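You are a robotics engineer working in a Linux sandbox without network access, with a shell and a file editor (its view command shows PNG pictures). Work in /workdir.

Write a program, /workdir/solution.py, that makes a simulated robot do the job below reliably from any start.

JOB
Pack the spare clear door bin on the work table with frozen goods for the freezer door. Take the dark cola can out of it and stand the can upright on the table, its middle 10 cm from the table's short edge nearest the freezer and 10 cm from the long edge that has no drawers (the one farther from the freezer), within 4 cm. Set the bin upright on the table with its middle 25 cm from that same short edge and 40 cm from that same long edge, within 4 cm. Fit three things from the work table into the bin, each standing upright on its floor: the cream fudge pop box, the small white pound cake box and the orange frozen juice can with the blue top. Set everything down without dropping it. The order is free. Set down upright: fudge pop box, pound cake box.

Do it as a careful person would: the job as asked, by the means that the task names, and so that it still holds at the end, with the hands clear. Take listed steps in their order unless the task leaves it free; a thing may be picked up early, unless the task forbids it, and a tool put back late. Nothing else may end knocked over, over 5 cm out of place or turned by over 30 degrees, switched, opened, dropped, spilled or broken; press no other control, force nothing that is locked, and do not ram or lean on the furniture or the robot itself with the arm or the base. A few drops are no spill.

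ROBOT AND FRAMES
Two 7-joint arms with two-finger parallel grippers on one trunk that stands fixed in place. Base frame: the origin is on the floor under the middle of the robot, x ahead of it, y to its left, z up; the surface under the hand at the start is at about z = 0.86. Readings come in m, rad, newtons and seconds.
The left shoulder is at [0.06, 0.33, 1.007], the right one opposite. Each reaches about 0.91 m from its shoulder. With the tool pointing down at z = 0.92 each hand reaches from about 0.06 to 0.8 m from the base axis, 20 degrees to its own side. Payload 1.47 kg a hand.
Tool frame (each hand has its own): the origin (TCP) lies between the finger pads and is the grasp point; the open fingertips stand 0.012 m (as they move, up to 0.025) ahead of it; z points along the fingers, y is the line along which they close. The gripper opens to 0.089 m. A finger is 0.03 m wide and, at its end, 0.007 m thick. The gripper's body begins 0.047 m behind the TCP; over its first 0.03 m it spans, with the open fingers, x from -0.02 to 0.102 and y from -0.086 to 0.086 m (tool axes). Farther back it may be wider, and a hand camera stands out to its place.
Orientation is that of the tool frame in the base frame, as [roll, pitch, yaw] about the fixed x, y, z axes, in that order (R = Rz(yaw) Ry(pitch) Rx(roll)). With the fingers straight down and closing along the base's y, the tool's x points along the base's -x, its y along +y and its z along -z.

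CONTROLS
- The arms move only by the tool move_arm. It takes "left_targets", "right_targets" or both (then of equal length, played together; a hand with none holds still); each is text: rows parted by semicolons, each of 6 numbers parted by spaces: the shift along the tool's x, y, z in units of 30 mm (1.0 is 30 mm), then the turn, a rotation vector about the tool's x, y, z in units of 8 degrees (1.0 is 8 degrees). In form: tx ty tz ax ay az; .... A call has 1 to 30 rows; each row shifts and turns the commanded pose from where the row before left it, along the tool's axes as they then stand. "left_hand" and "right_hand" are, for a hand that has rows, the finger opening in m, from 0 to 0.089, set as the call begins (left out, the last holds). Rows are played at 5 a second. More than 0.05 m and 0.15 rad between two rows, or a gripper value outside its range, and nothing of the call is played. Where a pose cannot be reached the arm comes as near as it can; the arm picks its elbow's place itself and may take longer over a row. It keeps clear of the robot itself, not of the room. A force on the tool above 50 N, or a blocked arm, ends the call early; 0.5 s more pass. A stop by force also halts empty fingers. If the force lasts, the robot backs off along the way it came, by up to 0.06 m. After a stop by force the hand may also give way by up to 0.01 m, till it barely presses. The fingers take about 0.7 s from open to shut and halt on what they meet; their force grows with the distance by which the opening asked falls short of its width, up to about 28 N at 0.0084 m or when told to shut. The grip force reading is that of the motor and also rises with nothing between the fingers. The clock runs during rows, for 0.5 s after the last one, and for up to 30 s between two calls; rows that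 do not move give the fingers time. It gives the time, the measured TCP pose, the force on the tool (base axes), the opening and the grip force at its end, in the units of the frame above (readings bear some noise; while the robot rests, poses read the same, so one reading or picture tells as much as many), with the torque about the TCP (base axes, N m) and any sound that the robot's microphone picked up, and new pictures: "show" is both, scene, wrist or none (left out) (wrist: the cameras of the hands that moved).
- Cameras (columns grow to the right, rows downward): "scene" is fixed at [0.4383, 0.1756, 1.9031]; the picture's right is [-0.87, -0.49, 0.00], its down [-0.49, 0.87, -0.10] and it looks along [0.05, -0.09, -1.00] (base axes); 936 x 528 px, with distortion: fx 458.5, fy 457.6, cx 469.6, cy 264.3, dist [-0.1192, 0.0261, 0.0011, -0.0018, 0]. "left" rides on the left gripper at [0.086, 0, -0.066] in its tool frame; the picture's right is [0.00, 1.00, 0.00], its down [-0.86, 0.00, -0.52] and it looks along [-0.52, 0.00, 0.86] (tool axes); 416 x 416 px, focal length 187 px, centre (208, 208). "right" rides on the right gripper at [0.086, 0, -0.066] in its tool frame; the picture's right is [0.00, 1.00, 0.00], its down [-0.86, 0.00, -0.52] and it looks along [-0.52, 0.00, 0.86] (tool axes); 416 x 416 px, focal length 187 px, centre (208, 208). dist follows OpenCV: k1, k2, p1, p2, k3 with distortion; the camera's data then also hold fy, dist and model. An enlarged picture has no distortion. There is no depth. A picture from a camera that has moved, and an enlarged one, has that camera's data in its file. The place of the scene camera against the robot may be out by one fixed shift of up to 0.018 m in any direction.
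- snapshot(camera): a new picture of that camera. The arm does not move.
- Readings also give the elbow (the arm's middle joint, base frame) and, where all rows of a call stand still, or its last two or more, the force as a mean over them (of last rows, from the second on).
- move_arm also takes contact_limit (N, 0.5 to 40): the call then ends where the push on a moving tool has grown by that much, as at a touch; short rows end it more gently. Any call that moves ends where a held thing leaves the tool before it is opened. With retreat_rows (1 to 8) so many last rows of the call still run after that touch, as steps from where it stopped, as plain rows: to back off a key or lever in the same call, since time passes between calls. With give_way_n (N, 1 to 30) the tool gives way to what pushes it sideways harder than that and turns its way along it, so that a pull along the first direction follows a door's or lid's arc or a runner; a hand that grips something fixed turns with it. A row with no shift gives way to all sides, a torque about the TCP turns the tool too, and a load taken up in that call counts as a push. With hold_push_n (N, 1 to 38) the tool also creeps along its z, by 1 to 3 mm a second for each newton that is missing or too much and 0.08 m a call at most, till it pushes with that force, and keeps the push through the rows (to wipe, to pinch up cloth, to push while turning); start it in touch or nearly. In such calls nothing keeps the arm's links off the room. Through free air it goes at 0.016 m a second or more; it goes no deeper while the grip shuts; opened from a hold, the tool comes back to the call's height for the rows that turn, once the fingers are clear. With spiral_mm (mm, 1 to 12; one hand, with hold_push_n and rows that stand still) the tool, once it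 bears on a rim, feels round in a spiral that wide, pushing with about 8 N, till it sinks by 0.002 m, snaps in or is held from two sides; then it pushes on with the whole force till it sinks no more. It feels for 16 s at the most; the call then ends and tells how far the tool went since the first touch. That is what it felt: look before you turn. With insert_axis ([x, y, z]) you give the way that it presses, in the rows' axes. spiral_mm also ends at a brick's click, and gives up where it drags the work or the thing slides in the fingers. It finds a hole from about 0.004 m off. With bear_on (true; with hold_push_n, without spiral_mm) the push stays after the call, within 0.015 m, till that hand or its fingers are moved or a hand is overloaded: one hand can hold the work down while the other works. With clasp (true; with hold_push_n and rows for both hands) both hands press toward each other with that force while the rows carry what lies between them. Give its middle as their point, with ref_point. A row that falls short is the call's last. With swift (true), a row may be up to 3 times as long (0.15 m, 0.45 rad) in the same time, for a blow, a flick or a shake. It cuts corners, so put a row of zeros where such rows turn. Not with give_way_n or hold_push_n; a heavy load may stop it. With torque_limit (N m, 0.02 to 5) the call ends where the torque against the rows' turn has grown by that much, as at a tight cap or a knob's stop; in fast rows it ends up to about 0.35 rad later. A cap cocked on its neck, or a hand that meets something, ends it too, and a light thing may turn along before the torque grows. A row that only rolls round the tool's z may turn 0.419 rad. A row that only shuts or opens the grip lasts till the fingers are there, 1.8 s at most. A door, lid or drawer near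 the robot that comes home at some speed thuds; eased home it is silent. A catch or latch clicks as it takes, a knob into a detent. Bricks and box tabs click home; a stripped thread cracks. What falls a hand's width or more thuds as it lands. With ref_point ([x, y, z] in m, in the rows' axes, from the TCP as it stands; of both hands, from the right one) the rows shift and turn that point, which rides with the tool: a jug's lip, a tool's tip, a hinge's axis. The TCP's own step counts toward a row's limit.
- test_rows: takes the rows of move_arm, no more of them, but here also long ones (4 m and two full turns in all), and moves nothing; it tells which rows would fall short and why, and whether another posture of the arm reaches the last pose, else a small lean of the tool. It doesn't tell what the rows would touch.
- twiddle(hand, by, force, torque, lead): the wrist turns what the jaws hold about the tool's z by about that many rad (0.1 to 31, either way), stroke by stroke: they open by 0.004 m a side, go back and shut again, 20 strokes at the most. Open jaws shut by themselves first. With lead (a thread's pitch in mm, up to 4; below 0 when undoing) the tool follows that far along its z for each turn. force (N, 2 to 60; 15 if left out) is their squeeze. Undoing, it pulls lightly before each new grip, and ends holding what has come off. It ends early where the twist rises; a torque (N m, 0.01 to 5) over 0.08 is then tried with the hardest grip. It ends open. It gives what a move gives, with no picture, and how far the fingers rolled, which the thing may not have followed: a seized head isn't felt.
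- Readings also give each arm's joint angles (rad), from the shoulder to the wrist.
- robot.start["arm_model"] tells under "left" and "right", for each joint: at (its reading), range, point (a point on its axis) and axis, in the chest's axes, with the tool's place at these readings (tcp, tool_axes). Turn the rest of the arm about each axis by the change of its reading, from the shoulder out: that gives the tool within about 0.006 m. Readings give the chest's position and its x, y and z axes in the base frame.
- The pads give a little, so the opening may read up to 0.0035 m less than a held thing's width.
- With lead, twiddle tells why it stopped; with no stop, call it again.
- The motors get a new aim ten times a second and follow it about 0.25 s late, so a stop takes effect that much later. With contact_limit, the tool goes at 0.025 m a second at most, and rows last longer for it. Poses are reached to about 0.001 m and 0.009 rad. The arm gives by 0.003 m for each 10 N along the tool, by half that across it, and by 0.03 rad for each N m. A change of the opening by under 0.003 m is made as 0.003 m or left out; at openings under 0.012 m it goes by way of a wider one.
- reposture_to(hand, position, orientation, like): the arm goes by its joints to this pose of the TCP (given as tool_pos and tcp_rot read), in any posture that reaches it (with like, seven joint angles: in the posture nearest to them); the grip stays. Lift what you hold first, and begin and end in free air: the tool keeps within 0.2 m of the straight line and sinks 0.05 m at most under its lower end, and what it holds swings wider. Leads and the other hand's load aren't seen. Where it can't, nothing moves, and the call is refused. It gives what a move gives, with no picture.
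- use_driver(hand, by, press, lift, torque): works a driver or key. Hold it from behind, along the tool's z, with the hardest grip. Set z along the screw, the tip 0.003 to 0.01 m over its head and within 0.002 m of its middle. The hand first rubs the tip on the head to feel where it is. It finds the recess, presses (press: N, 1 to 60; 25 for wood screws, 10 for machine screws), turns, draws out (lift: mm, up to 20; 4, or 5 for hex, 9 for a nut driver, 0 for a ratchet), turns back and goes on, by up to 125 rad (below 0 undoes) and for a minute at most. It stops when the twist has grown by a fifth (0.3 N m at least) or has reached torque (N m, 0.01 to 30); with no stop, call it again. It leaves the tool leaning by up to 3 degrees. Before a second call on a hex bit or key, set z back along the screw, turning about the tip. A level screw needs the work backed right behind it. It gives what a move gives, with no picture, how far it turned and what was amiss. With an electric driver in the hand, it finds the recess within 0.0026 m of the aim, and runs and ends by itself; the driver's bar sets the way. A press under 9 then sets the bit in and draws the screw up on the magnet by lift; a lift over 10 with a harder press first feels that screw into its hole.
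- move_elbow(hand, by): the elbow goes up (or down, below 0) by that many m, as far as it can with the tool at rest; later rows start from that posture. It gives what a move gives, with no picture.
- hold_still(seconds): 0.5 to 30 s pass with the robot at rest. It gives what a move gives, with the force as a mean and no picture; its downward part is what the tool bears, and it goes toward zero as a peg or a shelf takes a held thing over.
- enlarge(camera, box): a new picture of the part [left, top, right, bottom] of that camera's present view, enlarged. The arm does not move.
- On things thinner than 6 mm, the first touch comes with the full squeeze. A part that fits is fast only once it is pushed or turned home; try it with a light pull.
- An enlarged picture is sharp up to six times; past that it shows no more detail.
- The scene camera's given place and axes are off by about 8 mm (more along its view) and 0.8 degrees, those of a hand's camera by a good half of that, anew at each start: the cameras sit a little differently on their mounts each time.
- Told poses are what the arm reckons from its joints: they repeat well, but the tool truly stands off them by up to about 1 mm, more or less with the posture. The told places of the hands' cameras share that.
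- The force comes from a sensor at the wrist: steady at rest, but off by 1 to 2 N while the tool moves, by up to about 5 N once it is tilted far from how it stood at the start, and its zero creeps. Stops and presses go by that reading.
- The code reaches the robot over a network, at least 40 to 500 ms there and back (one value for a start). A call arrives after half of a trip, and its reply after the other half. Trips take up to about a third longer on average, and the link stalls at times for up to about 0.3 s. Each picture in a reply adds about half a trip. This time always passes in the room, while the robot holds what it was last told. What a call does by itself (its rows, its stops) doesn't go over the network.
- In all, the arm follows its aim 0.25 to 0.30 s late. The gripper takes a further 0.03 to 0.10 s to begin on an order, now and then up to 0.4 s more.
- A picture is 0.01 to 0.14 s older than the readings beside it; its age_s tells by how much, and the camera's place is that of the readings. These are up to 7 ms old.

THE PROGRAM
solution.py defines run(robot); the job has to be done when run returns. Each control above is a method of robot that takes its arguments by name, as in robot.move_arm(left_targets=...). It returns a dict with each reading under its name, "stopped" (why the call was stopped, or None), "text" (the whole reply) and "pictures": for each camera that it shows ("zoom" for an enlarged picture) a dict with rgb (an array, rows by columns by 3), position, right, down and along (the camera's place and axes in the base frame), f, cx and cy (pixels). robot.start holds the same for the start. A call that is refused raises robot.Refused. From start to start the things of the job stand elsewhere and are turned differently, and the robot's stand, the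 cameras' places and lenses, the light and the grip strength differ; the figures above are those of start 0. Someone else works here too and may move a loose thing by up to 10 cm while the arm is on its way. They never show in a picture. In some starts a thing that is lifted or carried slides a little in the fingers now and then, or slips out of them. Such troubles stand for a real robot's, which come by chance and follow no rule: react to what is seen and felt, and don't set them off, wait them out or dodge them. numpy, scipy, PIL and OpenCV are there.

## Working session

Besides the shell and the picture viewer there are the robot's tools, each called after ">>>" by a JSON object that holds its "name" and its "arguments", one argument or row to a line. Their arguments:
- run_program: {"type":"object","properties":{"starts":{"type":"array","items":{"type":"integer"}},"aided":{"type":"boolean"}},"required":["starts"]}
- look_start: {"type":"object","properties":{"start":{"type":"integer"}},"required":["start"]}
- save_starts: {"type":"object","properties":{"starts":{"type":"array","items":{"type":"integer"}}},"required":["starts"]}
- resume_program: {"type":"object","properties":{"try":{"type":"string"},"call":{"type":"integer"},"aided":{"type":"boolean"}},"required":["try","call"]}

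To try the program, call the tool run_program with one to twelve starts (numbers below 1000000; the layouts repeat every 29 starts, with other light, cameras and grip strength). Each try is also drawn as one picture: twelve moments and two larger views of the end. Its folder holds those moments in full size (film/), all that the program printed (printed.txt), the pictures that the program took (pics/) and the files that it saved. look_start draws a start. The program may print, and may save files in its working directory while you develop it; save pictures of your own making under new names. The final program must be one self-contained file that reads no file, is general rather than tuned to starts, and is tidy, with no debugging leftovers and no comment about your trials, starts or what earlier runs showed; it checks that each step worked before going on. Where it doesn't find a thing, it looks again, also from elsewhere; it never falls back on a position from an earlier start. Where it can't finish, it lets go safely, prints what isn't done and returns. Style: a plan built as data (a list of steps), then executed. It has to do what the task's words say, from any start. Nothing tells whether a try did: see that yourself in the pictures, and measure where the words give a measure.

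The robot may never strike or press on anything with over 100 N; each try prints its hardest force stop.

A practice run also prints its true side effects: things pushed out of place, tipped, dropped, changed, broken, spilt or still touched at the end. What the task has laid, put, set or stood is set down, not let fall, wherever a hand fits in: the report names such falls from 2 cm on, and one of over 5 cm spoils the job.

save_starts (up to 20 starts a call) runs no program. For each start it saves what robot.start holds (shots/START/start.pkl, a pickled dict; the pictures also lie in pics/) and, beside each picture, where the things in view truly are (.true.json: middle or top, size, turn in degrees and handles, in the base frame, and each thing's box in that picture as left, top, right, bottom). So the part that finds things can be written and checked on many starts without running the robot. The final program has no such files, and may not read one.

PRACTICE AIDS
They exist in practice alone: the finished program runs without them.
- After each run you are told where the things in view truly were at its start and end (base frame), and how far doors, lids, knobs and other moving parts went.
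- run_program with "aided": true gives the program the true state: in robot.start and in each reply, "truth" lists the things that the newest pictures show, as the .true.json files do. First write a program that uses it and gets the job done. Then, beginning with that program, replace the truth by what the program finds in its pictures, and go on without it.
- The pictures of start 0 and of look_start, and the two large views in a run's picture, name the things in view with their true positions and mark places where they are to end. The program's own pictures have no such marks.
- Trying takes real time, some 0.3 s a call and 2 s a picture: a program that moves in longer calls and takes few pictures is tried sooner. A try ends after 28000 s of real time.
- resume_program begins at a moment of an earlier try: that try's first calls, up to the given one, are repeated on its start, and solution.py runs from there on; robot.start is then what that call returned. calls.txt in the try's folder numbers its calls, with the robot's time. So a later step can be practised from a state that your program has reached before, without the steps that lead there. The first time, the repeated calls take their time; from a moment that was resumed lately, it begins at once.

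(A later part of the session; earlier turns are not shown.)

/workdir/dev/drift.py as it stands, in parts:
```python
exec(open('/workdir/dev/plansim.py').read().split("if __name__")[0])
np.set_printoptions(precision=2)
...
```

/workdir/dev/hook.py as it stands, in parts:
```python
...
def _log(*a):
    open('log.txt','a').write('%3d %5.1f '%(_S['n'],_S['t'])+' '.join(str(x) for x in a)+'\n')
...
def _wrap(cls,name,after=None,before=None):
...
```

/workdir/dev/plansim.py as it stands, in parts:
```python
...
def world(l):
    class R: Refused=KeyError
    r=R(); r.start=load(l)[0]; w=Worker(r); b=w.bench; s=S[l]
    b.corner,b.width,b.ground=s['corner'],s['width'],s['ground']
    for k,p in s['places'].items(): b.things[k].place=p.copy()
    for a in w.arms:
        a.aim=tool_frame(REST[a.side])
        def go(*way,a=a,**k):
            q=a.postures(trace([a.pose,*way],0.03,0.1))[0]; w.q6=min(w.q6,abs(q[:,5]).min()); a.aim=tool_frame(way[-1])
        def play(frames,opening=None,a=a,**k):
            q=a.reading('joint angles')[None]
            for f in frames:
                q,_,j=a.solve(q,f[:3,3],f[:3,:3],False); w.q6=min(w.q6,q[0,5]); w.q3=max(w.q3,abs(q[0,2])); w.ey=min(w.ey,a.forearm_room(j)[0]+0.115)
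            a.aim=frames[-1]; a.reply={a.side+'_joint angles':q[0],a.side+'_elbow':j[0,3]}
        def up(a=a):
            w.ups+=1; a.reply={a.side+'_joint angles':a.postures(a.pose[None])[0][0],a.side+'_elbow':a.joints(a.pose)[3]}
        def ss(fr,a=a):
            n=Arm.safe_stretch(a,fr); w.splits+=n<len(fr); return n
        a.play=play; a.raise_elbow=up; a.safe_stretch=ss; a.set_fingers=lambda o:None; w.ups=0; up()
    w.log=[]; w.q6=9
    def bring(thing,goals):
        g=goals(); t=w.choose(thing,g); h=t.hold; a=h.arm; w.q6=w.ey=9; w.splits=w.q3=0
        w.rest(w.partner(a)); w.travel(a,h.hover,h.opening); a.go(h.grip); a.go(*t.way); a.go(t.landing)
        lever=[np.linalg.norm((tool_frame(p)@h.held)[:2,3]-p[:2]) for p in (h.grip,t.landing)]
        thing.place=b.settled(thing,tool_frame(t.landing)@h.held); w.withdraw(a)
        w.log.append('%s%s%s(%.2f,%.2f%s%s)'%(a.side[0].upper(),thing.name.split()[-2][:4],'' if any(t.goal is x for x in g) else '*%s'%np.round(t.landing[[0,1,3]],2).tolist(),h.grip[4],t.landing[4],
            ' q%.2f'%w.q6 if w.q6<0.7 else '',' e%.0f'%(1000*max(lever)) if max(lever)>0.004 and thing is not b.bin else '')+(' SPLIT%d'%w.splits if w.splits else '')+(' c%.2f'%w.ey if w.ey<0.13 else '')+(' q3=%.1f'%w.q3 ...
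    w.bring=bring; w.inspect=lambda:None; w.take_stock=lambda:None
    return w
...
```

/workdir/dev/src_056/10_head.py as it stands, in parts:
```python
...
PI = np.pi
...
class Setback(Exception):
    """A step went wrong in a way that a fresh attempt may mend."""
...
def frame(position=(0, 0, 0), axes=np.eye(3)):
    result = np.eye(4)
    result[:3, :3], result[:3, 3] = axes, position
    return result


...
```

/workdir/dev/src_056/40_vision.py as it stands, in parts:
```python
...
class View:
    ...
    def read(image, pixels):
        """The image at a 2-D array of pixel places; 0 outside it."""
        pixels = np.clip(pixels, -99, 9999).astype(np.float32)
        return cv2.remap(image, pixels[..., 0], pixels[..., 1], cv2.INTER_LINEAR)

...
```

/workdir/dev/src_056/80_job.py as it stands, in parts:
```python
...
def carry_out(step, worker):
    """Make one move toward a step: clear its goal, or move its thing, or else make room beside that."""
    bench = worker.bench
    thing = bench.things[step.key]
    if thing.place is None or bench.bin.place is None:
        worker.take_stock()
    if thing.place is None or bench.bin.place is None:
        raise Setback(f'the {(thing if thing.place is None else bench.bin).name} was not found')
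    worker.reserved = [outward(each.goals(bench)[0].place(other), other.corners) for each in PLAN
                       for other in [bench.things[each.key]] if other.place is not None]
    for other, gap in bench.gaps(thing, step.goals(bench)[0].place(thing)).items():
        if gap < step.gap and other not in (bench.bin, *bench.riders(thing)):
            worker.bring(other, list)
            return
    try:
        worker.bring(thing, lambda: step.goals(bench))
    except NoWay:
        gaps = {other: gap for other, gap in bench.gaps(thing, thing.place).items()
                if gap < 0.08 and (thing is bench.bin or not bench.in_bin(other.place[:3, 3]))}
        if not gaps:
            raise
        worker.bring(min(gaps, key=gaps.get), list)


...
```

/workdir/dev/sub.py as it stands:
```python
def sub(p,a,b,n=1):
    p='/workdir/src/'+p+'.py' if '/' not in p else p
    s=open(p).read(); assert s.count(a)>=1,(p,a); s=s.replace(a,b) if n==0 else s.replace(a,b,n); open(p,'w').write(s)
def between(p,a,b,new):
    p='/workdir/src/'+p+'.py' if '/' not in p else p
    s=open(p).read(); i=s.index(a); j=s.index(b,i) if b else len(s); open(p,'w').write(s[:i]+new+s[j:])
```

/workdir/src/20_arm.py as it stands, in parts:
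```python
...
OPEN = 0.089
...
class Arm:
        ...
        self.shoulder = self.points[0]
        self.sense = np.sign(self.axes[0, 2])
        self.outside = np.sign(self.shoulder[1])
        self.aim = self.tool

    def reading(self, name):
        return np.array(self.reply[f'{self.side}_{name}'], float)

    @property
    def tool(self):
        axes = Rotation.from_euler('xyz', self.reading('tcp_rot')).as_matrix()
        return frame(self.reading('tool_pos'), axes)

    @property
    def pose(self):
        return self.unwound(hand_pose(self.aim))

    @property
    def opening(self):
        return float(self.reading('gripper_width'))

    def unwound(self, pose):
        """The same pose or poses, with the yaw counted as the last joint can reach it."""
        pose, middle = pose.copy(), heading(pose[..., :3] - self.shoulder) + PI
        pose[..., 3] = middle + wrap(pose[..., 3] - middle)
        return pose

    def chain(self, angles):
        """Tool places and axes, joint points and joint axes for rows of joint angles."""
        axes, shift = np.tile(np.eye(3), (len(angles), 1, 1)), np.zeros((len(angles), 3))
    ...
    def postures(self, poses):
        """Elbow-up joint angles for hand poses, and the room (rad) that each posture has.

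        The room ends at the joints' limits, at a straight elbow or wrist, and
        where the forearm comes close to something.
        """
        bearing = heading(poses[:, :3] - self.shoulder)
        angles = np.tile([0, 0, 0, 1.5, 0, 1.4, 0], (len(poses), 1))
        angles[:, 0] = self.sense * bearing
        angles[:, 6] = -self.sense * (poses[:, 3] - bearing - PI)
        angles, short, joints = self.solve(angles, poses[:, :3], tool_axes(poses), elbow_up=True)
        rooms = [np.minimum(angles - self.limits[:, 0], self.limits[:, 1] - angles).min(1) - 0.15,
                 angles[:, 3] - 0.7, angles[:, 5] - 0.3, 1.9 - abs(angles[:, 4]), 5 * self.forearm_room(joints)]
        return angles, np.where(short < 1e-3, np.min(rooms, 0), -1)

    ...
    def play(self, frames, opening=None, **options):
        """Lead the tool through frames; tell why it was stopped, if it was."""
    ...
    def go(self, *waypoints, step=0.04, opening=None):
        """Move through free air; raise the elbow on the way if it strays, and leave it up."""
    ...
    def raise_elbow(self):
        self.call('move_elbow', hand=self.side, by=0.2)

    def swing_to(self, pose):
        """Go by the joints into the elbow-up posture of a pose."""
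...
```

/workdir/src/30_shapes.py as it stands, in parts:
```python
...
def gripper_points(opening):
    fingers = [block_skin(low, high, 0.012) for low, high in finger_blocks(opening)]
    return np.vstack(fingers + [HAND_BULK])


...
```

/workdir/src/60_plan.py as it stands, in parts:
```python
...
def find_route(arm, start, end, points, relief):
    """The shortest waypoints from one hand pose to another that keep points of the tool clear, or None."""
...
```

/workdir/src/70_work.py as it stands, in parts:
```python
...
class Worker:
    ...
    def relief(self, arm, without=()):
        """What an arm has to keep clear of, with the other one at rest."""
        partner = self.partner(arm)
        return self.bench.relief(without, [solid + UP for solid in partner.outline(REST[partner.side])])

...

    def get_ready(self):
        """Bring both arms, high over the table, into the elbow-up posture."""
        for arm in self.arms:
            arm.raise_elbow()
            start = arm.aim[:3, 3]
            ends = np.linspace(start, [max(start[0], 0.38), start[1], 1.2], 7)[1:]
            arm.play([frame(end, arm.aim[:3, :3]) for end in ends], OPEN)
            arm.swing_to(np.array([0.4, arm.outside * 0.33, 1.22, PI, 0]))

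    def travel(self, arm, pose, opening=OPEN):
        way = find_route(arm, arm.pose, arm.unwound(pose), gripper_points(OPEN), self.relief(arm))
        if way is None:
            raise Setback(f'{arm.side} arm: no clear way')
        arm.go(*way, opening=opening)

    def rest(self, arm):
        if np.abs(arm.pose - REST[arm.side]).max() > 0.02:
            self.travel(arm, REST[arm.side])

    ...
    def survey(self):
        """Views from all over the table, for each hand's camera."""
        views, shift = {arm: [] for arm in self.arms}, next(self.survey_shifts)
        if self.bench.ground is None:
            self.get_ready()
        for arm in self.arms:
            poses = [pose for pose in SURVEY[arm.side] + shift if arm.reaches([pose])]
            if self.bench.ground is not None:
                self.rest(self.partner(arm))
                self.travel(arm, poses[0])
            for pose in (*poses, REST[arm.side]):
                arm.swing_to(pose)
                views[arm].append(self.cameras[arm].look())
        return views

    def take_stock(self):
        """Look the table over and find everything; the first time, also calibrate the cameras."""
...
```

```bash
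cd /workdir && python - <<'E'
exec(open('dev/sub.py').read())
between('70_work',"    def get_ready(self):","    def rest(self, arm):",
'''    def travel(self, arm, pose, opening=OPEN):
        if arm.twisted:
            arm.untwist()
        way = find_route(arm, arm.pose, arm.unwound(pose), gripper_points(OPEN), self.relief(arm))
        if way is None:
            raise Setback(f'{arm.side} arm: no clear way')
        arm.go(*way, opening=opening)

''')
sub('70_work',"""        if self.bench.ground is None:
            self.get_ready()
""","""        for arm in self.arms if self.bench.ground is None else ():
            arm.untwist()
""")
s=open('src/20_arm.py').read()
s+='''
    @property
    def twisted(self):
        """Whether the joints have wandered far from the elbow-up posture."""
        return np.abs(self.reading('joint angles') - self.postures(self.pose[None])[0]).max() > 2.4

    def untwist(self):
        """Lift the empty hand high over the table, and go into the elbow-up posture there."""
        self.raise_elbow()
        start = self.aim[:3, 3]
        ends = np.linspace(start, [max(start[0], 0.38), start[1], 1.2], 9)[1:]
        self.play([frame(end, self.aim[:3, :3]) for end in ends], OPEN)
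        self.swing_to(np.array([0.4, self.outside * 0.33, 1.22, PI, 0]))
'''
open('src/20_arm.py','w').write(s)
sub('20_arm',"""        The room ends at the joints' limits, at a straight elbow or wrist, and
        where the forearm comes close to something.""","""        The room ends at the joints' limits, at a straight elbow, at a wrist that
        is straight or turned over, and where the forearm comes close to something.""")
sub('/workdir/dev/plansim.py',"a.play=play;","a.untwist=lambda a=a,up=up:(print('UNTWIST'),up()); a.play=play;")
E
cat >> dev/hook2.py <<'E'
_wrap(Arm,'untwist',lambda s,r:_S['n']>8 and _log('   UNTWIST',s.side))
E
python dev/plansim.py 2>&1 | cut -c1-200; ./build.sh dev
```

```text
0 Rcola Ldoor Ljuic Lcake Rpop  2s
1 Lcola Ldoor Ljuic Lcake Rpop(-0.20,-0.20)  3s
2 Rcola(-0.20,-0.20) Ldoor Ljuic Lcake(-0.20,-0.20) Rpop(-0.20,-0.20)  3s
3 Rcola(-0.20,-0.20) Ldoor Ljuic Lcake Rpop  10s
4 Rcola Ldoor Ljuic Lcake*[0.53, 0.35, 3.53]w50 Lcake*[0.52, 0.36, 2.36](0.50,-1.07 q0.54 e20) [[0.13,1.85],[0.13,1.64],[1.45,0.98],[1.4,0.99]]w50 Lcake(0,0 q0.48) q3=1.2 Rpop q3=1.1  3s
5 Lcola Ldoor Ljuic(-0.20,-0.20) Lcake*[0.5, 0.44, 2.75](-0.95,-0.95 q0.59) [[0.97,1.04],[1.0,0.95],[1.48,0.65],[1.38,0.66]] Lcake q3=1.8 Rpop(-0.20,-0.20) q3=2.0  5s
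6 Rcola Ldoor Lcake*[0.5, 0.41, 1.96] Ljuic*[0.37, 0.33, 1.96](0.50,-1.07 e13) SPLIT1 c0.12 [[-0.4,1.64],[-0.41,1.46],[1.03,1.37],[1.01,1.42]] Ljuic c0.13 Lcake Rpop  6s
7 Rcola(-0.20,-0.20) Ldoor Ljuic Lcake Rpop  4s
8 Lcola*[0.53, 0.35, 2.36] Lcola Ldoor Ljuic Lcake*[0.53, 0.35, 3.93](-0.80,-0.80 q0.24) [[-0.18,0.44],[-0.19,0.4],[-1.13,0.69],[-1.06,0.73]] Lcake Rpop q3=1.2  45s
9 Rcola(-0.20,-0.20) Ldoor Ljuic Lcake*[0.53, 0.35, 2.36](-0.50,-0.50) [[0.35,1.09],[0.38,0.91],[0.62,0.75],[0.58,0.81]] Lcake q3=1.4 Rpop  3s
10 Rcola(-0.20,-0.20) Ldoor Ljuic Lcake Lpop  4s
11 Lcola Ldoor Ljuic Lcake Lpop  2s
12 Rcola Ldoor Ljuic Lcake Lpop(-0.20,-0.20)  5s
13 Rcola Ldoor Ljuic Lcake Rpop  2s
14 Rcola Ldoor Ljuic Lcake(-0.20,-0.20) Rpop  4s
16 Lcola Ldoor Ljuic Lcake Rpop(-0.35,-0.35)  2s
17 Rcola Ldoor Ljuic Lcake Rpop  6s
18 Lcola Ldoor Ljuic Lcake Rpop  4s
19 Rcola(-0.20,-0.20) Ldoor Ljuic Lcake Rpop  4s
20 Lcola Ldoor Ljuic Lcake Lpop  2s
21 Lcola Ldoor Ljuic Lcake*[0.5, 0.5, 4.32](-0.50,-0.50) [[-0.36,1.06],[-0.4,0.89],[-0.62,0.73],[-0.58,0.8]] Lcake Lpop(-0.20,-0.20)  2s
22 Rcola(-0.20,-0.20) Ldoor Ljuic Lcake Rpop  2s
23 Lcola Ldoor Ljuic Lcake Rpop  2s
24 Rcola(-0.20,-0.20) Ldoor Ljuic Lcake Rpop  2s
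25 Lcola Ldoor Ljuic Lcake(-0.35,-0.35) Rpop  12s
26 Lcola(-0.35,-0.35 q0.66) Ldoor Ljuic Lcake Rpop(-0.20,-0.20)  2s
27 Rcola(-0.20,-0.20) Ldoor Ljuic Lcake(-0.20,-0.20) Rpop  3s
28 Lcola Ldoor Ljuic Lcake*[0.53, 0.38, 2.36](-0.50,-0.50) [[0.33,1.0],[0.37,0.83],[0.62,0.79],[0.59,0.85]] Lcake Rpop(-0.20,-0.20)  3s
1904 solution.py
```

>>> {"name": "resume_program", "arguments": {
  "try": "060_start120",
  "call": 186,
  "aided": true
}}

```text
start 120: the program ran to its end; ended at 537 s after 135 calls; force stops 0; side effects: none; picture: runs/061_start120/film.png
truly, at the start (base frame, m): drink can middle [0.56, 0.034, 0.921], turned 90.0 degrees; work table top [0.9, 0.1, 0.86], turned 90.0 degrees; door bin middle [0.562, 0.034, 0.908], turned 90.0 degrees; fudge pop box middle [0.609, -0.192, 0.922], turned 27.0 degrees; spare door bin top [0.56, 0.034, 0.863], turned 90.0 degrees; pound cake box middle [0.697, 0.38, 0.897], turned 50.0 degrees; frozen juice can middle [0.547, 0.431, 0.915], turned 98.0 degrees
truly, at the end (base frame, m): drink can middle [0.304, -0.198, 0.917], turned 88.0 degrees; work table top [0.9, 0.1, 0.86], turned 90.0 degrees; door bin middle [0.453, 0.101, 0.908], turned 90.0 degrees; fudge pop box middle [0.482, 0.102, 0.926], turned 90.0 degrees; spare door bin top [0.451, 0.101, 0.863], turned 90.0 degrees; pound cake box middle [0.418, 0.047, 0.926], turned -90.0 degrees; frozen juice can middle [0.419, 0.159, 0.919], turned 99.0 degrees
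truly, parts that move: cloth drawer slides from 0 (shut) to 360 (open) mm: -0 at the start, -0 to -0 on the way, -0 at the end
Setback: left arm: stopped (left hand): the arm was blocked; the commanded pose is now the measured one
Setback: left arm: stopped (left hand): the arm was blocked; the commanded pose is now the measured one
```

```bash
cd /workdir && head -20 runs/061_start120/log.txt | cut -c1-200; head -24 runs/061_start120/joints.txt | cut -d'|' -f1; cat src/20_arm.py | sed -n '1,200p'
```

```text
  3 301.5    STOP reposture_to stopped (left hand): the arm was blocked; the commanded pose is now the measured one []
  3 301.5 SETBACK in untwist left arm: stopped (left hand): the arm was blocked; the commanded pose is now the measured one
  5 305.2    STOP move_arm stopped in row 6 (left hand): the arm was blocked; the commanded pose is now the measured  []
  6 306.8    STOP reposture_to stopped (left hand): the arm was blocked; the commanded pose is now the measured one []
  6 306.8 SETBACK in untwist left arm: stopped (left hand): the arm was blocked; the commanded pose is now the measured one
  9 313.9    UNTWIST left
 12 319.5    UNTWIST right
 32 352.1 locate door bin True err [-0.1  0.3  0.  -0. ] tilt 0/0 0.56/731 0.56/731 0.56/731 0.54/731 3.9s
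 32 352.1 locate frozen juice can True err [ 0.7 -0.3 -0.5  0. ] tilt 0/0 0.78/279 0.47/49 0.17/30 0.15/333 2.3s
 32 352.1 locate cola can True err [-0.5 -0.   0.5  0. ] tilt 0/0 0.64/316 0.27/366 0.22/109 0.14/194 2.3s
 32 352.1 locate fudge pop box True err [ 0.4 -0.4  0.5 -0.1] tilt 0/0 0.89/343 0.49/340 0.48/358 0.43/332 2.6s
 32 352.1 locate pound cake box True err [ 0.9  0.2  0.5 -0.5] tilt 0/0 0.93/280 0.61/38 0.49/36 0.35/264 2.5s
 32 352.1 PLAN cola can right [0.303, -0.201, 0.947, 3.534, 0.0] w 0.065 to [0.303, -0.198, 0.947, 3.534, 0.0] GOAL 0.6s
 37 377.7 locate cola can True err [-0.4  0.   0.5  0. ] tilt 0/0 0.73/103 0.69/103 0.24/91 0.22/35 0.6s
 42 387.8 plan cola can right [0.304, -0.201, 0.947, 3.546, -0.0] w 0.065 to [0.303, -0.198, 0.947, 3.534, -0.002] GOAL 0.1s
 46 390.4 load cola can slid [-0.1  0.1 -0.1] -0 deg err [ 0.1 -0.1 -0.2  0. ] tilt 0/0  0.75/52 w 0.0655 27.9N
 46 390.4 plan cola can right [0.303, -0.198, 0.972, 3.534, -0.002] w 0.065 to [0.303, -0.198, 0.947, 3.534, -0.007] GOAL 0.1s
 51 397.0    touch [ 0.4 -0.6 12.2] [-0.2 -0.3 -2.1]
 58 402.9 refit cola can True err [-0.5 -0.9  0.5  0. ] tilt 0/0 0.76/103
 58 402.9 PLAN pound cake box left [0.531, 0.349, 0.966, 1.964, 0.0] w 0.075 to [0.417, 0.047, 0.969, 3.141, 0.0] GOAL 0.3s
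1 move_elbow [0.52, 0.34, 1.04, 0.25, 0.51, 1.14, 2.21, -1.17, -1.15, 1.58, 1.97, -1.66, -3.06] 
2 move_arm [0.52, 0.34, 1.05, 0.25, 0.51, 1.14, 2.21, -1.16, -1.14, 1.57, 1.98, -1.66, -3.05] 
3 reposture_to [0.54, 0.38, 1.22, 0.12, 0.54, 1.21, 1.66, -0.91, -0.84, 1.75, 1.98, -1.09, -2.7] 
4 move_elbow [0.54, 0.38, 1.22, 0.07, 0.49, 1.26, 1.38, -0.65, -0.94, 1.68, 2.43, -0.84, -3.0] 
5 move_arm [0.55, 0.36, 1.21, 0.08, 0.5, 1.25, 1.45, -0.68, -0.92, 1.73, 2.3, -0.85, -2.88] 
6 reposture_to [0.58, 0.38, 1.27, 0.06, 0.49, 1.26, 1.32, -0.67, -0.85, 1.78, 2.15, -0.63, -2.65] 
7 move_elbow [0.58, 0.38, 1.27, 0.05, 0.47, 1.27, 1.2, -0.57, -0.87, 1.73, 2.43, -0.55, -2.86] 
8 move_arm [0.58, 0.38, 1.2, 0.03, 0.46, 1.27, 1.05, -0.59, -0.82, 2.0, 2.27, -0.36, -2.66] 
9 reposture_to [0.4, 0.33, 1.22, 0.01, 0.33, 1.3, 0.02, -0.34, -0.01, 1.64, -0.0, 1.84, 0.0] 
10 move_elbow [0.4, 0.33, 1.22, 0.01, 0.33, 1.3, 0.02, -0.34, -0.01, 1.64, -0.0, 1.83, 0.0] 
11 move_arm [0.4, 0.33, 1.22, 0.01, 0.33, 1.3, 0.02, -0.34, -0.01, 1.64, -0.0, 1.83, 0.0] 
12 reposture_to [0.4, 0.33, 1.22, 0.01, 0.33, 1.3, 0.02, -0.34, -0.01, 1.64, -0.0, 1.83, 0.0] 
13 reposture_to [0.45, 0.26, 1.2, 0.07, 0.32, 1.31, 0.19, -0.15, 0.08, 1.53, -0.14, 1.8, 1.81] 
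15 reposture_to [0.55, 0.34, 1.2, 0.02, 0.33, 1.3, 0.0, -0.3, -0.02, 1.87, 0.0, 1.07, -0.02] 
17 reposture_to [0.33, 0.37, 1.2, -0.12, 0.29, 1.24, -0.2, -0.86, -0.0, 2.15, 0.06, 1.51, -0.19] 
19 reposture_to [0.43, 0.46, 1.2, 0.07, 0.34, 1.3, -0.38, -0.14, -0.05, 1.52, 0.13, 1.83, -1.96] 
21 reposture_to [0.5, 0.48, 1.22, 0.16, 0.38, 1.28, -0.45, 0.21, -0.02, 1.03, 0.25, 2.0, 1.2] 
23 reposture_to [0.5, 0.48, 1.22, 0.16, 0.38, 1.28, -0.45, 0.21, -0.02, 1.03, 0.25, 2.0, 1.2] 
25 reposture_to [0.5, 0.48, 1.22, 0.16, 0.38, 1.28, -0.45, 0.21, -0.02, 1.03, 0.25, 2.0, 1.2] 
27 reposture_to [0.5, 0.48, 1.22, 0.16, 0.38, 1.28, -0.45, 0.21, -0.02, 1.03, 0.25, 2.0, 1.2] 
29 reposture_to [0.5, 0.48, 1.22, 0.16, 0.38, 1.28, -0.45, 0.21, -0.02, 1.03, 0.25, 2.0, 1.2] 
31 reposture_to [0.5, 0.48, 1.22, 0.16, 0.38, 1.28, -0.45, 0.21, -0.02, 1.03, 0.25, 2.0, 1.2] 
33 move_arm [0.5, 0.48, 1.22, 0.16, 0.38, 1.28, -0.45, 0.21, -0.02, 1.03, 0.25, 2.0, 1.2] 
38 move_arm [0.5, 0.48, 1.22, 0.16, 0.38, 1.28, -0.45, 0.21, -0.02, 1.03, 0.25, 2.0, 1.2] 

# ---------------------------------------------------------------------- arms

OPEN = 0.089
RELEASE = 0.009
FINGER_STEP = 0.00305
FOREARM_GAP = 0.115


class Arm:
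    """One arm: its readings, its reach and its moves."""

    def __init__(self, robot, side, clearance):
        """clearance tells how far points are from what the forearm has to keep off."""
        self.robot, self.side, self.clearance, self.reply = robot, side, clearance, robot.start
        model = robot.start['arm_model'][side]
        chest = np.array(robot.start['chest position'])
        self.rest_angles, self.limits = np.array(model['at']), np.array(model['range'])
        self.points, self.axes = np.array(model['point']) + chest, unit(np.array(model['axis']))
        self.rest_tool = frame(np.array(model['tcp']) + chest, np.array(model['tool_axes']).T)
        self.shoulder = self.points[0]
        self.sense = np.sign(self.axes[0, 2])
        self.outside = np.sign(self.shoulder[1])
        self.aim = self.tool

    def reading(self, name):
        return np.array(self.reply[f'{self.side}_{name}'], float)

    @property
    def tool(self):
        axes = Rotation.from_euler('xyz', self.reading('tcp_rot')).as_matrix()
        return frame(self.reading('tool_pos'), axes)

    @property
    def pose(self):
        return self.unwound(hand_pose(self.aim))

    @property
    def opening(self):
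        return float(self.reading('gripper_width'))

    def unwound(self, pose):
        """The same pose or poses, with the yaw counted as the last joint can reach it."""
        pose, middle = pose.copy(), heading(pose[..., :3] - self.shoulder) + PI
        pose[..., 3] = middle + wrap(pose[..., 3] - middle)
        return pose

    def chain(self, angles):
        """Tool places and axes, joint points and joint axes for rows of joint angles."""
        axes, shift = np.tile(np.eye(3), (len(angles), 1, 1)), np.zeros((len(angles), 3))
        points, lines = [], []
        for point, line, by in zip(self.points, self.axes, (angles - self.rest_angles).T):
            points.append(axes @ point + shift)
            lines.append(axes @ line)
            axes = axes @ Rotation.from_rotvec(by[:, None] * line).as_matrix()
            shift = points[-1] - axes @ point
        return (axes @ self.rest_tool[:3, 3] + shift, axes @ self.rest_tool[:3, :3],
                np.stack(points, 1), np.stack(lines, 1))

    def solve(self, angles, places, axes, elbow_up):
        """Turn rows of joint angles the least to give the tool these places and axes.

        Returns the angles, how far each row falls short, and the joints' places.
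        """
        for _ in range(25):
            place, now, points, lines = self.chain(angles)
            twist = Rotation.from_matrix(axes @ now.transpose(0, 2, 1)).as_rotvec()
            error = np.concatenate([places - place, 0.3 * twist], 1)
            if np.abs(error).max() < 2e-4:
                break
            rates = np.concatenate([np.cross(lines, place[:, None] - points), 0.3 * lines], 2)
            if elbow_up:
                rates[:, 2] = 0
            damped = rates.transpose(0, 2, 1) @ rates + 2e-4 * np.eye(6)
            change = (rates @ np.linalg.solve(damped, error[..., None]))[..., 0]
            angles = angles + change / np.maximum(1, np.abs(change).max(1, keepdims=True) / 0.4)
        return angles, np.abs(error).max(1), points

    def forearm_room(self, joints):
        return self.clearance(np.linspace(joints[:, 3], joints[:, 5], 6)).min(0) - FOREARM_GAP

    def postures(self, poses):
        """Elbow-up joint angles for hand poses, and the room (rad) that each posture has.

        The room ends at the joints' limits, at a straight elbow, at a wrist that
        is straight or turned over, and where the forearm comes close to something.
        """
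        bearing = heading(poses[:, :3] - self.shoulder)
        angles = np.tile([0, 0, 0, 1.5, 0, 1.4, 0], (len(poses), 1))
        angles[:, 0] = self.sense * bearing
        angles[:, 6] = -self.sense * (poses[:, 3] - bearing - PI)
        angles, short, joints = self.solve(angles, poses[:, :3], tool_axes(poses), elbow_up=True)
        rooms = [np.minimum(angles - self.limits[:, 0], self.limits[:, 1] - angles).min(1) - 0.15,
                 angles[:, 3] - 0.7, angles[:, 5] - 0.3, 1.9 - abs(angles[:, 4]), 5 * self.forearm_room(joints)]
        return angles, np.where(short < 1e-3, np.min(rooms, 0), -1)

    def safe_stretch(self, frames):
        """How many frames the arm can follow, picking its elbow's place itself, before it comes close to something."""
        angles = self.reading('joint angles')[None]
        for count, goal in enumerate(frames):
            angles, _, joints = self.solve(angles, goal[:3, 3], goal[:3, :3], elbow_up=False)
            if self.forearm_room(joints) < 0:
                return max(count, 1)
        return len(frames)

    def reaches(self, waypoints):
        return self.postures(trace(waypoints, 0.06, 0.4))[1].min() > 0

    def strain(self, pose):
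        """How awkward a pose is: far out, leaning, or with the wrist wound far round."""
        out = pose[:3] - self.shoulder
        return np.hypot(*out[:2]) + 0.7 * abs(pose[4]) + 0.02 * (pose[3] - heading(out) - PI) ** 2

    def joints(self, pose):
        return self.chain(self.postures(pose[None])[0])[2][0]

    def outline(self, pose):
        """Convex solids round the hand and the forearm in a pose."""
        forearm = np.vstack([joint + ring(0.07, 0) for joint in self.joints(pose)])
        return [outward(tool_frame(pose), gripper_points(OPEN)), forearm]

    def call(self, control, **arguments):
        self.reply = getattr(self.robot, control)(**arguments)
        return self.reply['stopped']

    def play(self, frames, opening=None, **options):
        """Lead the tool through frames; tell why it was stopped, if it was."""
        if opening is not None:
            options[f'{self.side}_hand'] = float(np.clip(opening, 0, OPEN))
        for first in range(0, len(frames), 30):
            rows = []
            for goal in frames[first:first + 30]:
                move = np.linalg.inv(self.aim) @ goal
                spin = Rotation.from_matrix(move[:3, :3]).as_rotvec(degrees=True)
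                rows.append(' '.join(f'{v:.5f}' for v in np.r_[move[:3, 3] / 0.03, spin / 8]))
                self.aim = goal
            stopped = self.call('move_arm', **{f'{self.side}_targets': '; '.join(rows)}, **options)
            if stopped or np.linalg.norm(self.tool[:3, 3] - self.aim[:3, 3]) > 0.008:
                self.aim = self.tool
                return stopped or 'the arm fell short'
        return None

    def eased(self, waypoints, step):
        """Tool frames along straight legs, easing into and out of each."""
        frames, a = [], self.pose
        for b in waypoints:
            rows = max(np.linalg.norm((b - a)[:3]) / step, np.linalg.norm((b - a)[3:]) / 0.13)
            speed = np.r_[0.4, np.ones(max(0, int(np.ceil(rows - 0.8)))), 0.4]
            frames += [tool_frame(a + (b - a) * s) for s in np.cumsum(speed) / speed.sum()]
            a = b
        return frames

    def go(self, *waypoints, step=0.04, opening=None):
        """Move through free air; raise the elbow on the way if it strays, and leave it up."""
        frames, stopped = self.eased(waypoints, step), None
        while frames and not stopped:
            count = self.safe_stretch(frames)
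            stopped, frames = self.play(frames[:count], opening), frames[count:]
            if frames or np.linalg.norm(self.reading('elbow') - self.joints(self.pose)[3]) > 0.05:
                self.raise_elbow()
        if stopped:
            raise (Loosened if 'left the tool' in stopped else Setback)(f'{self.side} arm: {stopped}')

    def feel_to(self, pose, force, step=0.004):
        """Creep toward a pose; tell whether something stopped the tool."""
        frames = [tool_frame(p) for p in trace([self.pose, pose], step, 0.03)[1:]]
        return self.play(frames, contact_limit=force) is not None

    def set_fingers(self, opening):
        self.play([self.aim], opening)

    def squeeze(self, openings):
        """Shut the fingers step by step, so that they never strike; where they bounce, let them settle."""
        for opening in (*openings, None):
            if self.play([self.aim], opening):
                self.call('hold_still', seconds=4)

    def settled_grip_force(self, count=6):
        """The mean grip force, once the fingers have stopped hunting for their opening."""
        readings = []
        for _ in range(4 * count):
            self.call('hold_still', seconds=0.8)
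            readings.append((self.opening, self.reading('grip_force')))
            openings, forces = np.transpose(readings[-count:])
            if len(forces) == count and np.ptp(openings) < 0.0009:
                break
        return forces.mean()

    def holds(self, width):
        return (max(width - 0.02, 0.0012) < self.opening < width + 0.005 and
                (self.reading('grip_force') > 1.8 or self.settled_grip_force() > 0.6))

    def raise_elbow(self):
        self.call('move_elbow', hand=self.side, by=0.2)

    def swing_to(self, pose):
        """Go by the joints into the elbow-up posture of a pose."""
        angles = self.postures(pose[None])[0][0]
        orientation = Rotation.from_matrix(tool_axes(pose)).as_euler('xyz')
        stopped = self.call('reposture_to', hand=self.side, position=pose[:3].tolist(),
```

```bash
cd /workdir && python - <<'E'
exec(open('dev/sub.py').read())
sub('70_work',"""        if arm.twisted:
            arm.untwist()
""","")
sub('70_work',"            arm.untwist()\n","            arm.get_ready()\n")
between('20_arm',"    @property\n    def twisted","    def untwist","")
sub('20_arm',"def untwist(self)","def get_ready(self)")
sub('20_arm',"start[1], 1.2], 9)","start[1], 1.2], 7)")
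between('80_job',"    if thing.place is None or bench.bin.place is None:\n        worker.take_stock()","    worker.reserved",
'''    if thing.place is None or bench.bin.place is None:
        worker.take_stock()
        for one in (thing, bench.bin):
            if one.place is None:
                raise Setback(f'the {one.name} was not found')
        return
''')
sub('80_job','"""Make one move toward a step: clear its goal, or move its thing, or else make room beside that."""',
 '"""Make one move toward a step: find its thing, clear its goal, move its thing, or else make room beside that."""')
sub('/workdir/dev/plansim.py',"a.untwist=lambda a=a,up=up:(print('UNTWIST'),up()); ","")
sub('/workdir/dev/hook2.py',"_wrap(Arm,'untwist',lambda s,r:_S['n']>8 and _log('   UNTWIST',s.side))\n","")
E
sed -n '/def survey/,/return views/p' src/70_work.py; tail -12 src/20_arm.py; ./build.sh dev; python dev/plansim.py 4 | cut -c1-200
```

```text
    def survey(self):
        """Views from all over the table, for each hand's camera."""
        views, shift = {arm: [] for arm in self.arms}, next(self.survey_shifts)
        for arm in self.arms if self.bench.ground is None else ():
            arm.get_ready()
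        for arm in self.arms:
            poses = [pose for pose in SURVEY[arm.side] + shift if arm.reaches([pose])]
            if self.bench.ground is not None:
                self.rest(self.partner(arm))
                self.travel(arm, poses[0])
            for pose in (*poses, REST[arm.side]):
                arm.swing_to(pose)
                views[arm].append(self.cameras[arm].look())
        return views
        self.aim = self.tool if stopped else tool_frame(pose)
        if stopped:
            raise Setback(f'{self.side} arm: {stopped}')


    def get_ready(self):
        """Lift the empty hand high over the table, and go into the elbow-up posture there."""
        self.raise_elbow()
        start = self.aim[:3, 3]
        ends = np.linspace(start, [max(start[0], 0.38), start[1], 1.2], 7)[1:]
        self.play([frame(end, self.aim[:3, :3]) for end in ends], OPEN)
        self.swing_to(np.array([0.4, self.outside * 0.33, 1.22, PI, 0]))
1898 solution.py
4 Rcola Ldoor Ljuic Lcake*[0.53, 0.35, 3.53]w50 Lcake*[0.52, 0.36, 2.36](0.50,-1.07 q0.54 e20) [[0.13,1.85],[0.13,1.64],[1.45,0.98],[1.4,0.99]]w50 Lcake(0,0 q0.48) q3=1.2 Rpop q3=1.1  3s
```

>>> {"name": "run_program", "arguments": {
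  "starts": [149,33,120,62,202018,91,853301,685101,648593,753023,228048,41469],
  "aided": true
}}

```text
start 149: the program ran to its end; ended at 571 s after 346 calls; force stops 0; side effects: cake broken; picture: runs/062_start149/film.png
truly, at the start (base frame, m): drink can middle [0.56, 0.034, 0.921], turned 90.0 degrees; work table top [0.9, 0.1, 0.86], turned 90.0 degrees; door bin middle [0.563, 0.034, 0.908], turned 90.0 degrees; fudge pop box middle [0.609, -0.192, 0.922], turned 27.0 degrees; spare door bin top [0.56, 0.034, 0.863], turned 90.0 degrees; pound cake box middle [0.697, 0.38, 0.897], turned 50.0 degrees; frozen juice can middle [0.547, 0.431, 0.915], turned 98.0 degrees
truly, at the end (base frame, m): drink can middle [0.3, -0.201, 0.917], turned 90.0 degrees; work table top [0.9, 0.1, 0.86], turned 90.0 degrees; door bin middle [0.451, 0.1, 0.908], turned 90.0 degrees; fudge pop box middle [0.478, 0.106, 0.926], turned 90.0 degrees; spare door bin top [0.449, 0.1, 0.863], turned 90.0 degrees; pound cake box middle [0.418, 0.045, 0.926], turned 90.0 degrees; frozen juice can middle [0.416, 0.156, 0.919], turned 99.0 degrees
truly, parts that move: cloth drawer slides from 0 (shut) to 360 (open) mm: -0 at the start, -0 to -0 on the way, -0 at the end

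start 33: the program ran to its end; ended at 587 s after 313 calls; force stops 0; side effects: none; picture: runs/062_start33/film.png
truly, at the start (base frame, m): drink can middle [0.56, 0.034, 0.921], turned 90.0 degrees; work table top [0.9, 0.1, 0.86], turned 90.0 degrees; door bin middle [0.563, 0.034, 0.908], turned 90.0 degrees; fudge pop box middle [0.609, -0.192, 0.922], turned 27.0 degrees; spare door bin top [0.56, 0.034, 0.863], turned 90.0 degrees; pound cake box middle [0.697, 0.38, 0.897], turned 50.0 degrees; frozen juice can middle [0.547, 0.431, 0.915], turned 98.0 degrees
truly, at the end (base frame, m): drink can middle [0.305, -0.201, 0.917], turned 90.0 degrees; work table top [0.9, 0.1, 0.86], turned 90.0 degrees; door bin middle [0.458, 0.1, 0.908], turned 91.0 degrees; fudge pop box middle [0.486, 0.108, 0.926], turned 91.0 degrees; spare door bin top [0.456, 0.1, 0.863], turned 91.0 degrees; pound cake box middle [0.423, 0.045, 0.926], turned 91.0 degrees; frozen juice can middle [0.424, 0.157, 0.919], turned 98.0 degrees
truly, parts that move: cloth drawer slides from 0 (shut) to 360 (open) mm: -0 at the start, -0 to -0 on the way, -0 at the end

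start 120: the program ran to its end; ended at 452 s after 271 calls; force stops 0; side effects: none; picture: runs/062_start120/film.png
truly, at the start (base frame, m): drink can middle [0.56, 0.034, 0.921], turned 90.0 degrees; work table top [0.9, 0.1, 0.86], turned 90.0 degrees; door bin middle [0.562, 0.034, 0.908], turned 90.0 degrees; fudge pop box middle [0.609, -0.192, 0.922], turned 27.0 degrees; spare door bin top [0.56, 0.034, 0.863], turned 90.0 degrees; pound cake box middle [0.697, 0.38, 0.897], turned 50.0 degrees; frozen juice can middle [0.547, 0.431, 0.915], turned 98.0 degrees
truly, at the end (base frame, m): drink can middle [0.303, -0.198, 0.917], turned 90.0 degrees; work table top [0.9, 0.1, 0.86], turned 90.0 degrees; door bin middle [0.453, 0.103, 0.908], turned 90.0 degrees; fudge pop box middle [0.483, 0.106, 0.926], turned 90.0 degrees; spare door bin top [0.451, 0.103, 0.863], turned 90.0 degrees; pound cake box middle [0.419, 0.047, 0.926], turned 90.0 degrees; frozen juice can middle [0.42, 0.16, 0.919], turned 98.0 degrees
truly, parts that move: cloth drawer slides from 0 (shut) to 360 (open) mm: -0 at the start, -0 to -0 on the way, -0 at the end

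start 62: the program ran to its end; ended at 567 s after 287 calls; force stops 0; side effects: none; picture: runs/062_start62/film.png
truly, at the start (base frame, m): drink can middle [0.56, 0.034, 0.921], turned 90.0 degrees; work table top [0.9, 0.1, 0.86], turned 90.0 degrees; door bin middle [0.563, 0.034, 0.908], turned 90.0 degrees; fudge pop box middle [0.609, -0.192, 0.922], turned 27.0 degrees; spare door bin top [0.56, 0.034, 0.863], turned 90.0 degrees; pound cake box middle [0.697, 0.38, 0.897], turned 50.0 degrees; frozen juice can middle [0.547, 0.431, 0.915], turned 98.0 degrees
truly, at the end (base frame, m): drink can middle [0.301, -0.201, 0.917], turned 89.0 degrees; work table top [0.9, 0.1, 0.86], turned 90.0 degrees; door bin middle [0.454, 0.101, 0.908], turned 90.0 degrees; fudge pop box middle [0.482, 0.107, 0.926], turned 90.0 degrees; spare door bin top [0.452, 0.101, 0.863], turned 90.0 degrees; pound cake box middle [0.419, 0.047, 0.926], turned 91.0 degrees; frozen juice can middle [0.421, 0.157, 0.919], turned 98.0 degrees
truly, parts that move: cloth drawer slides from 0 (shut) to 360 (open) mm: -0 at the start, -0 to -0 on the way, -0 at the end

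start 202018: the program ran to its end; ended at 553 s after 307 calls; force stops 0; side effects: none; picture: runs/062_start202018/film.png
truly, at the start (base frame, m): drink can middle [0.56, 0.034, 0.921], turned 90.0 degrees; work table top [0.9, 0.1, 0.86], turned 90.0 degrees; door bin middle [0.562, 0.034, 0.908], turned 90.0 degrees; fudge pop box middle [0.609, -0.192, 0.922], turned 27.0 degrees; spare door bin top [0.56, 0.034, 0.863], turned 90.0 degrees; pound cake box middle [0.697, 0.38, 0.897], turned 50.0 degrees; frozen juice can middle [0.547, 0.431, 0.915], turned 98.0 degrees
truly, at the end (base frame, m): drink can middle [0.305, -0.195, 0.917], turned 89.0 degrees; work table top [0.9, 0.1, 0.86], turned 90.0 degrees; door bin middle [0.453, 0.1, 0.908], turned 91.0 degrees; fudge pop box middle [0.479, 0.108, 0.926], turned 90.0 degrees; spare door bin top [0.451, 0.1, 0.863], turned 91.0 degrees; pound cake box middle [0.417, 0.048, 0.926], turned 91.0 degrees; frozen juice can middle [0.419, 0.158, 0.919], turned 99.0 degrees
truly, parts that move: cloth drawer slides from 0 (shut) to 360 (open) mm: -0 at the start, -0 to -0 on the way, -0 at the end

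start 91: the program ran to its end; ended at 579 s after 293 calls; force stops 0; side effects: none; picture: runs/062_start91/film.png
truly, at the start (base frame, m): drink can middle [0.56, 0.034, 0.921], turned 90.0 degrees; work table top [0.9, 0.1, 0.86], turned 90.0 degrees; door bin middle [0.562, 0.034, 0.908], turned 90.0 degrees; fudge pop box middle [0.609, -0.192, 0.922], turned 27.0 degrees; spare door bin top [0.56, 0.034, 0.863], turned 90.0 degrees; pound cake box middle [0.697, 0.38, 0.897], turned 50.0 degrees; frozen juice can middle [0.547, 0.431, 0.915], turned 98.0 degrees
truly, at the end (base frame, m): drink can middle [0.301, -0.201, 0.917], turned 90.0 degrees; work table top [0.9, 0.1, 0.86], turned 90.0 degrees; door bin middle [0.452, 0.099, 0.908], turned 90.0 degrees; fudge pop box middle [0.481, 0.106, 0.926], turned 90.0 degrees; spare door bin top [0.449, 0.099, 0.863], turned 90.0 degrees; pound cake box middle [0.418, 0.043, 0.926], turned 91.0 degrees; frozen juice can middle [0.417, 0.155, 0.919], turned 99.0 degrees
truly, parts that move: cloth drawer slides from 0 (shut) to 360 (open) mm: -0 at the start, -0 to -0 on the way, -0 at the end

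start 853301: the program ran to its end; ended at 449 s after 242 calls; force stops 0; side effects: none; picture: runs/062_start853301/film.png
truly, at the start (base frame, m): drink can middle [0.649, 0.15, 0.921], turned 90.0 degrees; work table top [0.95, 0.15, 0.86], turned 90.0 degrees; door bin middle [0.651, 0.15, 0.908], turned 90.0 degrees; fudge pop box middle [0.618, -0.142, 0.922], turned 138.0 degrees; pound cake box middle [0.866, 0.454, 0.922], turned 51.0 degrees; frozen juice can middle [0.716, 0.436, 0.915], turned -97.0 degrees
truly, at the end (base frame, m): drink can middle [0.352, -0.151, 0.917], turned 91.0 degrees; work table top [0.95, 0.15, 0.86], turned 90.0 degrees; door bin middle [0.5, 0.152, 0.908], turned 91.0 degrees; fudge pop box middle [0.528, 0.166, 0.926], turned 92.0 degrees; spare door bin top [0.498, 0.151, 0.863], turned 91.0 degrees; pound cake box middle [0.465, 0.096, 0.926], turned 91.0 degrees; frozen juice can middle [0.465, 0.209, 0.919], turned -98.0 degrees
truly, parts that move: cloth drawer slides from 0 (shut) to 360 (open) mm: -0 at the start, -0 to -0 on the way, -0 at the end

start 685101: the program ran to its end; ended at 363 s after 220 calls; force stops 0; side effects: none; picture: runs/062_start685101/film.png
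truly, at the start (base frame, m): drink can middle [0.649, 0.15, 0.921], turned 90.0 degrees; work table top [0.95, 0.15, 0.86], turned 90.0 degrees; door bin middle [0.651, 0.15, 0.908], turned 90.0 degrees; fudge pop box middle [0.618, -0.142, 0.922], turned 138.0 degrees; pound cake box middle [0.866, 0.454, 0.922], turned 51.0 degrees; frozen juice can middle [0.716, 0.436, 0.915], turned -97.0 degrees
truly, at the end (base frame, m): drink can middle [0.353, -0.15, 0.917], turned 89.0 degrees; work table top [0.95, 0.15, 0.86], turned 90.0 degrees; door bin middle [0.501, 0.148, 0.908], turned 91.0 degrees; fudge pop box middle [0.53, 0.163, 0.926], turned 91.0 degrees; spare door bin top [0.499, 0.148, 0.863], turned 91.0 degrees; pound cake box middle [0.466, 0.093, 0.926], turned 91.0 degrees; frozen juice can middle [0.466, 0.206, 0.919], turned -97.0 degrees
truly, parts that move: cloth drawer slides from 0 (shut) to 360 (open) mm: -0 at the start, -0 to -0 on the way, -0 at the end

start 648593: the program ran to its end; ended at 379 s after 222 calls; force stops 0; side effects: none; picture: runs/062_start648593/film.png
truly, at the start (base frame, m): drink can middle [0.675, 0.1, 0.921], turned 90.0 degrees; work table top [0.95, 0.1, 0.86], turned 90.0 degrees; door bin middle [0.678, 0.1, 0.908], turned 90.0 degrees; fudge pop box middle [0.546, -0.145, 0.922], turned -31.0 degrees; spare door bin top [0.675, 0.1, 0.863], turned 90.0 degrees; pound cake box middle [0.895, 0.453, 0.922], turned 104.0 degrees; frozen juice can middle [0.343, 0.267, 0.915], turned -77.0 degrees; chicken bite box middle [0.955, -0.19, 0.995], turned 176.0 degrees
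truly, at the end (base frame, m): drink can middle [0.35, -0.201, 0.917], turned -157.0 degrees; work table top [0.95, 0.1, 0.86], turned 90.0 degrees; door bin middle [0.497, 0.099, 0.908], turned 91.0 degrees; fudge pop box middle [0.525, 0.11, 0.926], turned 91.0 degrees; spare door bin top [0.495, 0.099, 0.863], turned 91.0 degrees; pound cake box middle [0.463, 0.044, 0.926], turned 90.0 degrees; frozen juice can middle [0.462, 0.157, 0.919], turned -77.0 degrees
truly, parts that move: cloth drawer slides from 0 (shut) to 360 (open) mm: -0 at the start, -0 to -0 on the way, -0 at the end

start 753023: the program ran to its end; ended at 335 s after 182 calls; force stops 0; side effects: none; picture: runs/062_start753023/film.png
truly, at the start (base frame, m): drink can middle [0.61, 0.053, 0.921], turned 90.0 degrees; work table top [0.95, 0.1, 0.86], turned 90.0 degrees; door bin middle [0.612, 0.053, 0.908], turned 90.0 degrees; fudge pop box middle [0.564, -0.224, 0.922], turned 151.0 degrees; spare door bin top [0.61, 0.053, 0.863], turned 90.0 degrees; pound cake box middle [0.818, 0.422, 0.922], turned 65.0 degrees; frozen juice can middle [0.549, 0.462, 0.915], turned 177.0 degrees
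truly, at the end (base frame, m): drink can middle [0.351, -0.198, 0.917], turned 90.0 degrees; work table top [0.95, 0.1, 0.86], turned 90.0 degrees; door bin middle [0.5, 0.102, 0.908], turned 90.0 degrees; fudge pop box middle [0.527, 0.11, 0.926], turned 91.0 degrees; spare door bin top [0.498, 0.102, 0.863], turned 90.0 degrees; pound cake box middle [0.465, 0.049, 0.926], turned 90.0 degrees; frozen juice can middle [0.466, 0.16, 0.919], turned 175.0 degrees
truly, parts that move: cloth drawer slides from 0 (shut) to 360 (open) mm: -0 at the start, -0 to -0 on the way, -0 at the end

start 228048: the program ran to its end; ended at 383 s after 178 calls; force stops 0; side effects: none; picture: runs/062_start228048/film.png
truly, at the start (base frame, m): drink can middle [0.644, 0.2, 0.921], turned 90.0 degrees; work table top [0.9, 0.2, 0.86], turned 90.0 degrees; door bin middle [0.646, 0.2, 0.908], turned 90.0 degrees; fudge pop box middle [0.604, -0.088, 0.922], turned -13.0 degrees; spare door bin top [0.644, 0.2, 0.863], turned 90.0 degrees; pound cake box middle [0.775, 0.567, 0.922], turned 143.0 degrees; frozen juice can middle [0.297, 0.399, 0.915], turned -94.0 degrees
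truly, at the end (base frame, m): drink can middle [0.302, -0.102, 0.917], turned 90.0 degrees; work table top [0.9, 0.2, 0.86], turned 90.0 degrees; door bin middle [0.448, 0.199, 0.908], turned 91.0 degrees; fudge pop box middle [0.476, 0.209, 0.926], turned 91.0 degrees; spare door bin top [0.445, 0.199, 0.863], turned 91.0 degrees; pound cake box middle [0.413, 0.144, 0.926], turned 91.0 degrees; frozen juice can middle [0.413, 0.258, 0.919], turned -95.0 degrees

start 41469: the program ran to its end; ended at 401 s after 196 calls; force stops 0; side effects: none; picture: runs/062_start41469/film.png
truly, at the start (base frame, m): drink can middle [0.61, 0.135, 0.921], turned 90.0 degrees; work table top [0.95, 0.1, 0.86], turned 90.0 degrees; door bin middle [0.612, 0.135, 0.908], turned 90.0 degrees; fudge pop box middle [0.6, -0.189, 0.922], turned -179.0 degrees; spare door bin top [0.61, 0.135, 0.863], turned 90.0 degrees; pound cake box middle [0.813, 0.332, 0.922], turned 61.0 degrees; frozen juice can middle [0.361, 0.472, 0.915], turned -178.0 degrees
truly, at the end (base frame, m): drink can middle [0.35, -0.2, 0.917], turned 135.0 degrees; work table top [0.95, 0.1, 0.86], turned 90.0 degrees; door bin middle [0.502, 0.1, 0.908], turned 90.0 degrees; fudge pop box middle [0.529, 0.108, 0.926], turned -89.0 degrees; pound cake box middle [0.465, 0.045, 0.926], turned 90.0 degrees; frozen juice can middle [0.469, 0.158, 0.919], turned -179.0 degrees
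truly, parts that move: cloth drawer slides from 0 (shut) to 360 (open) mm: -0 at the start, -0 to -0 on the way, -0 at the end
```

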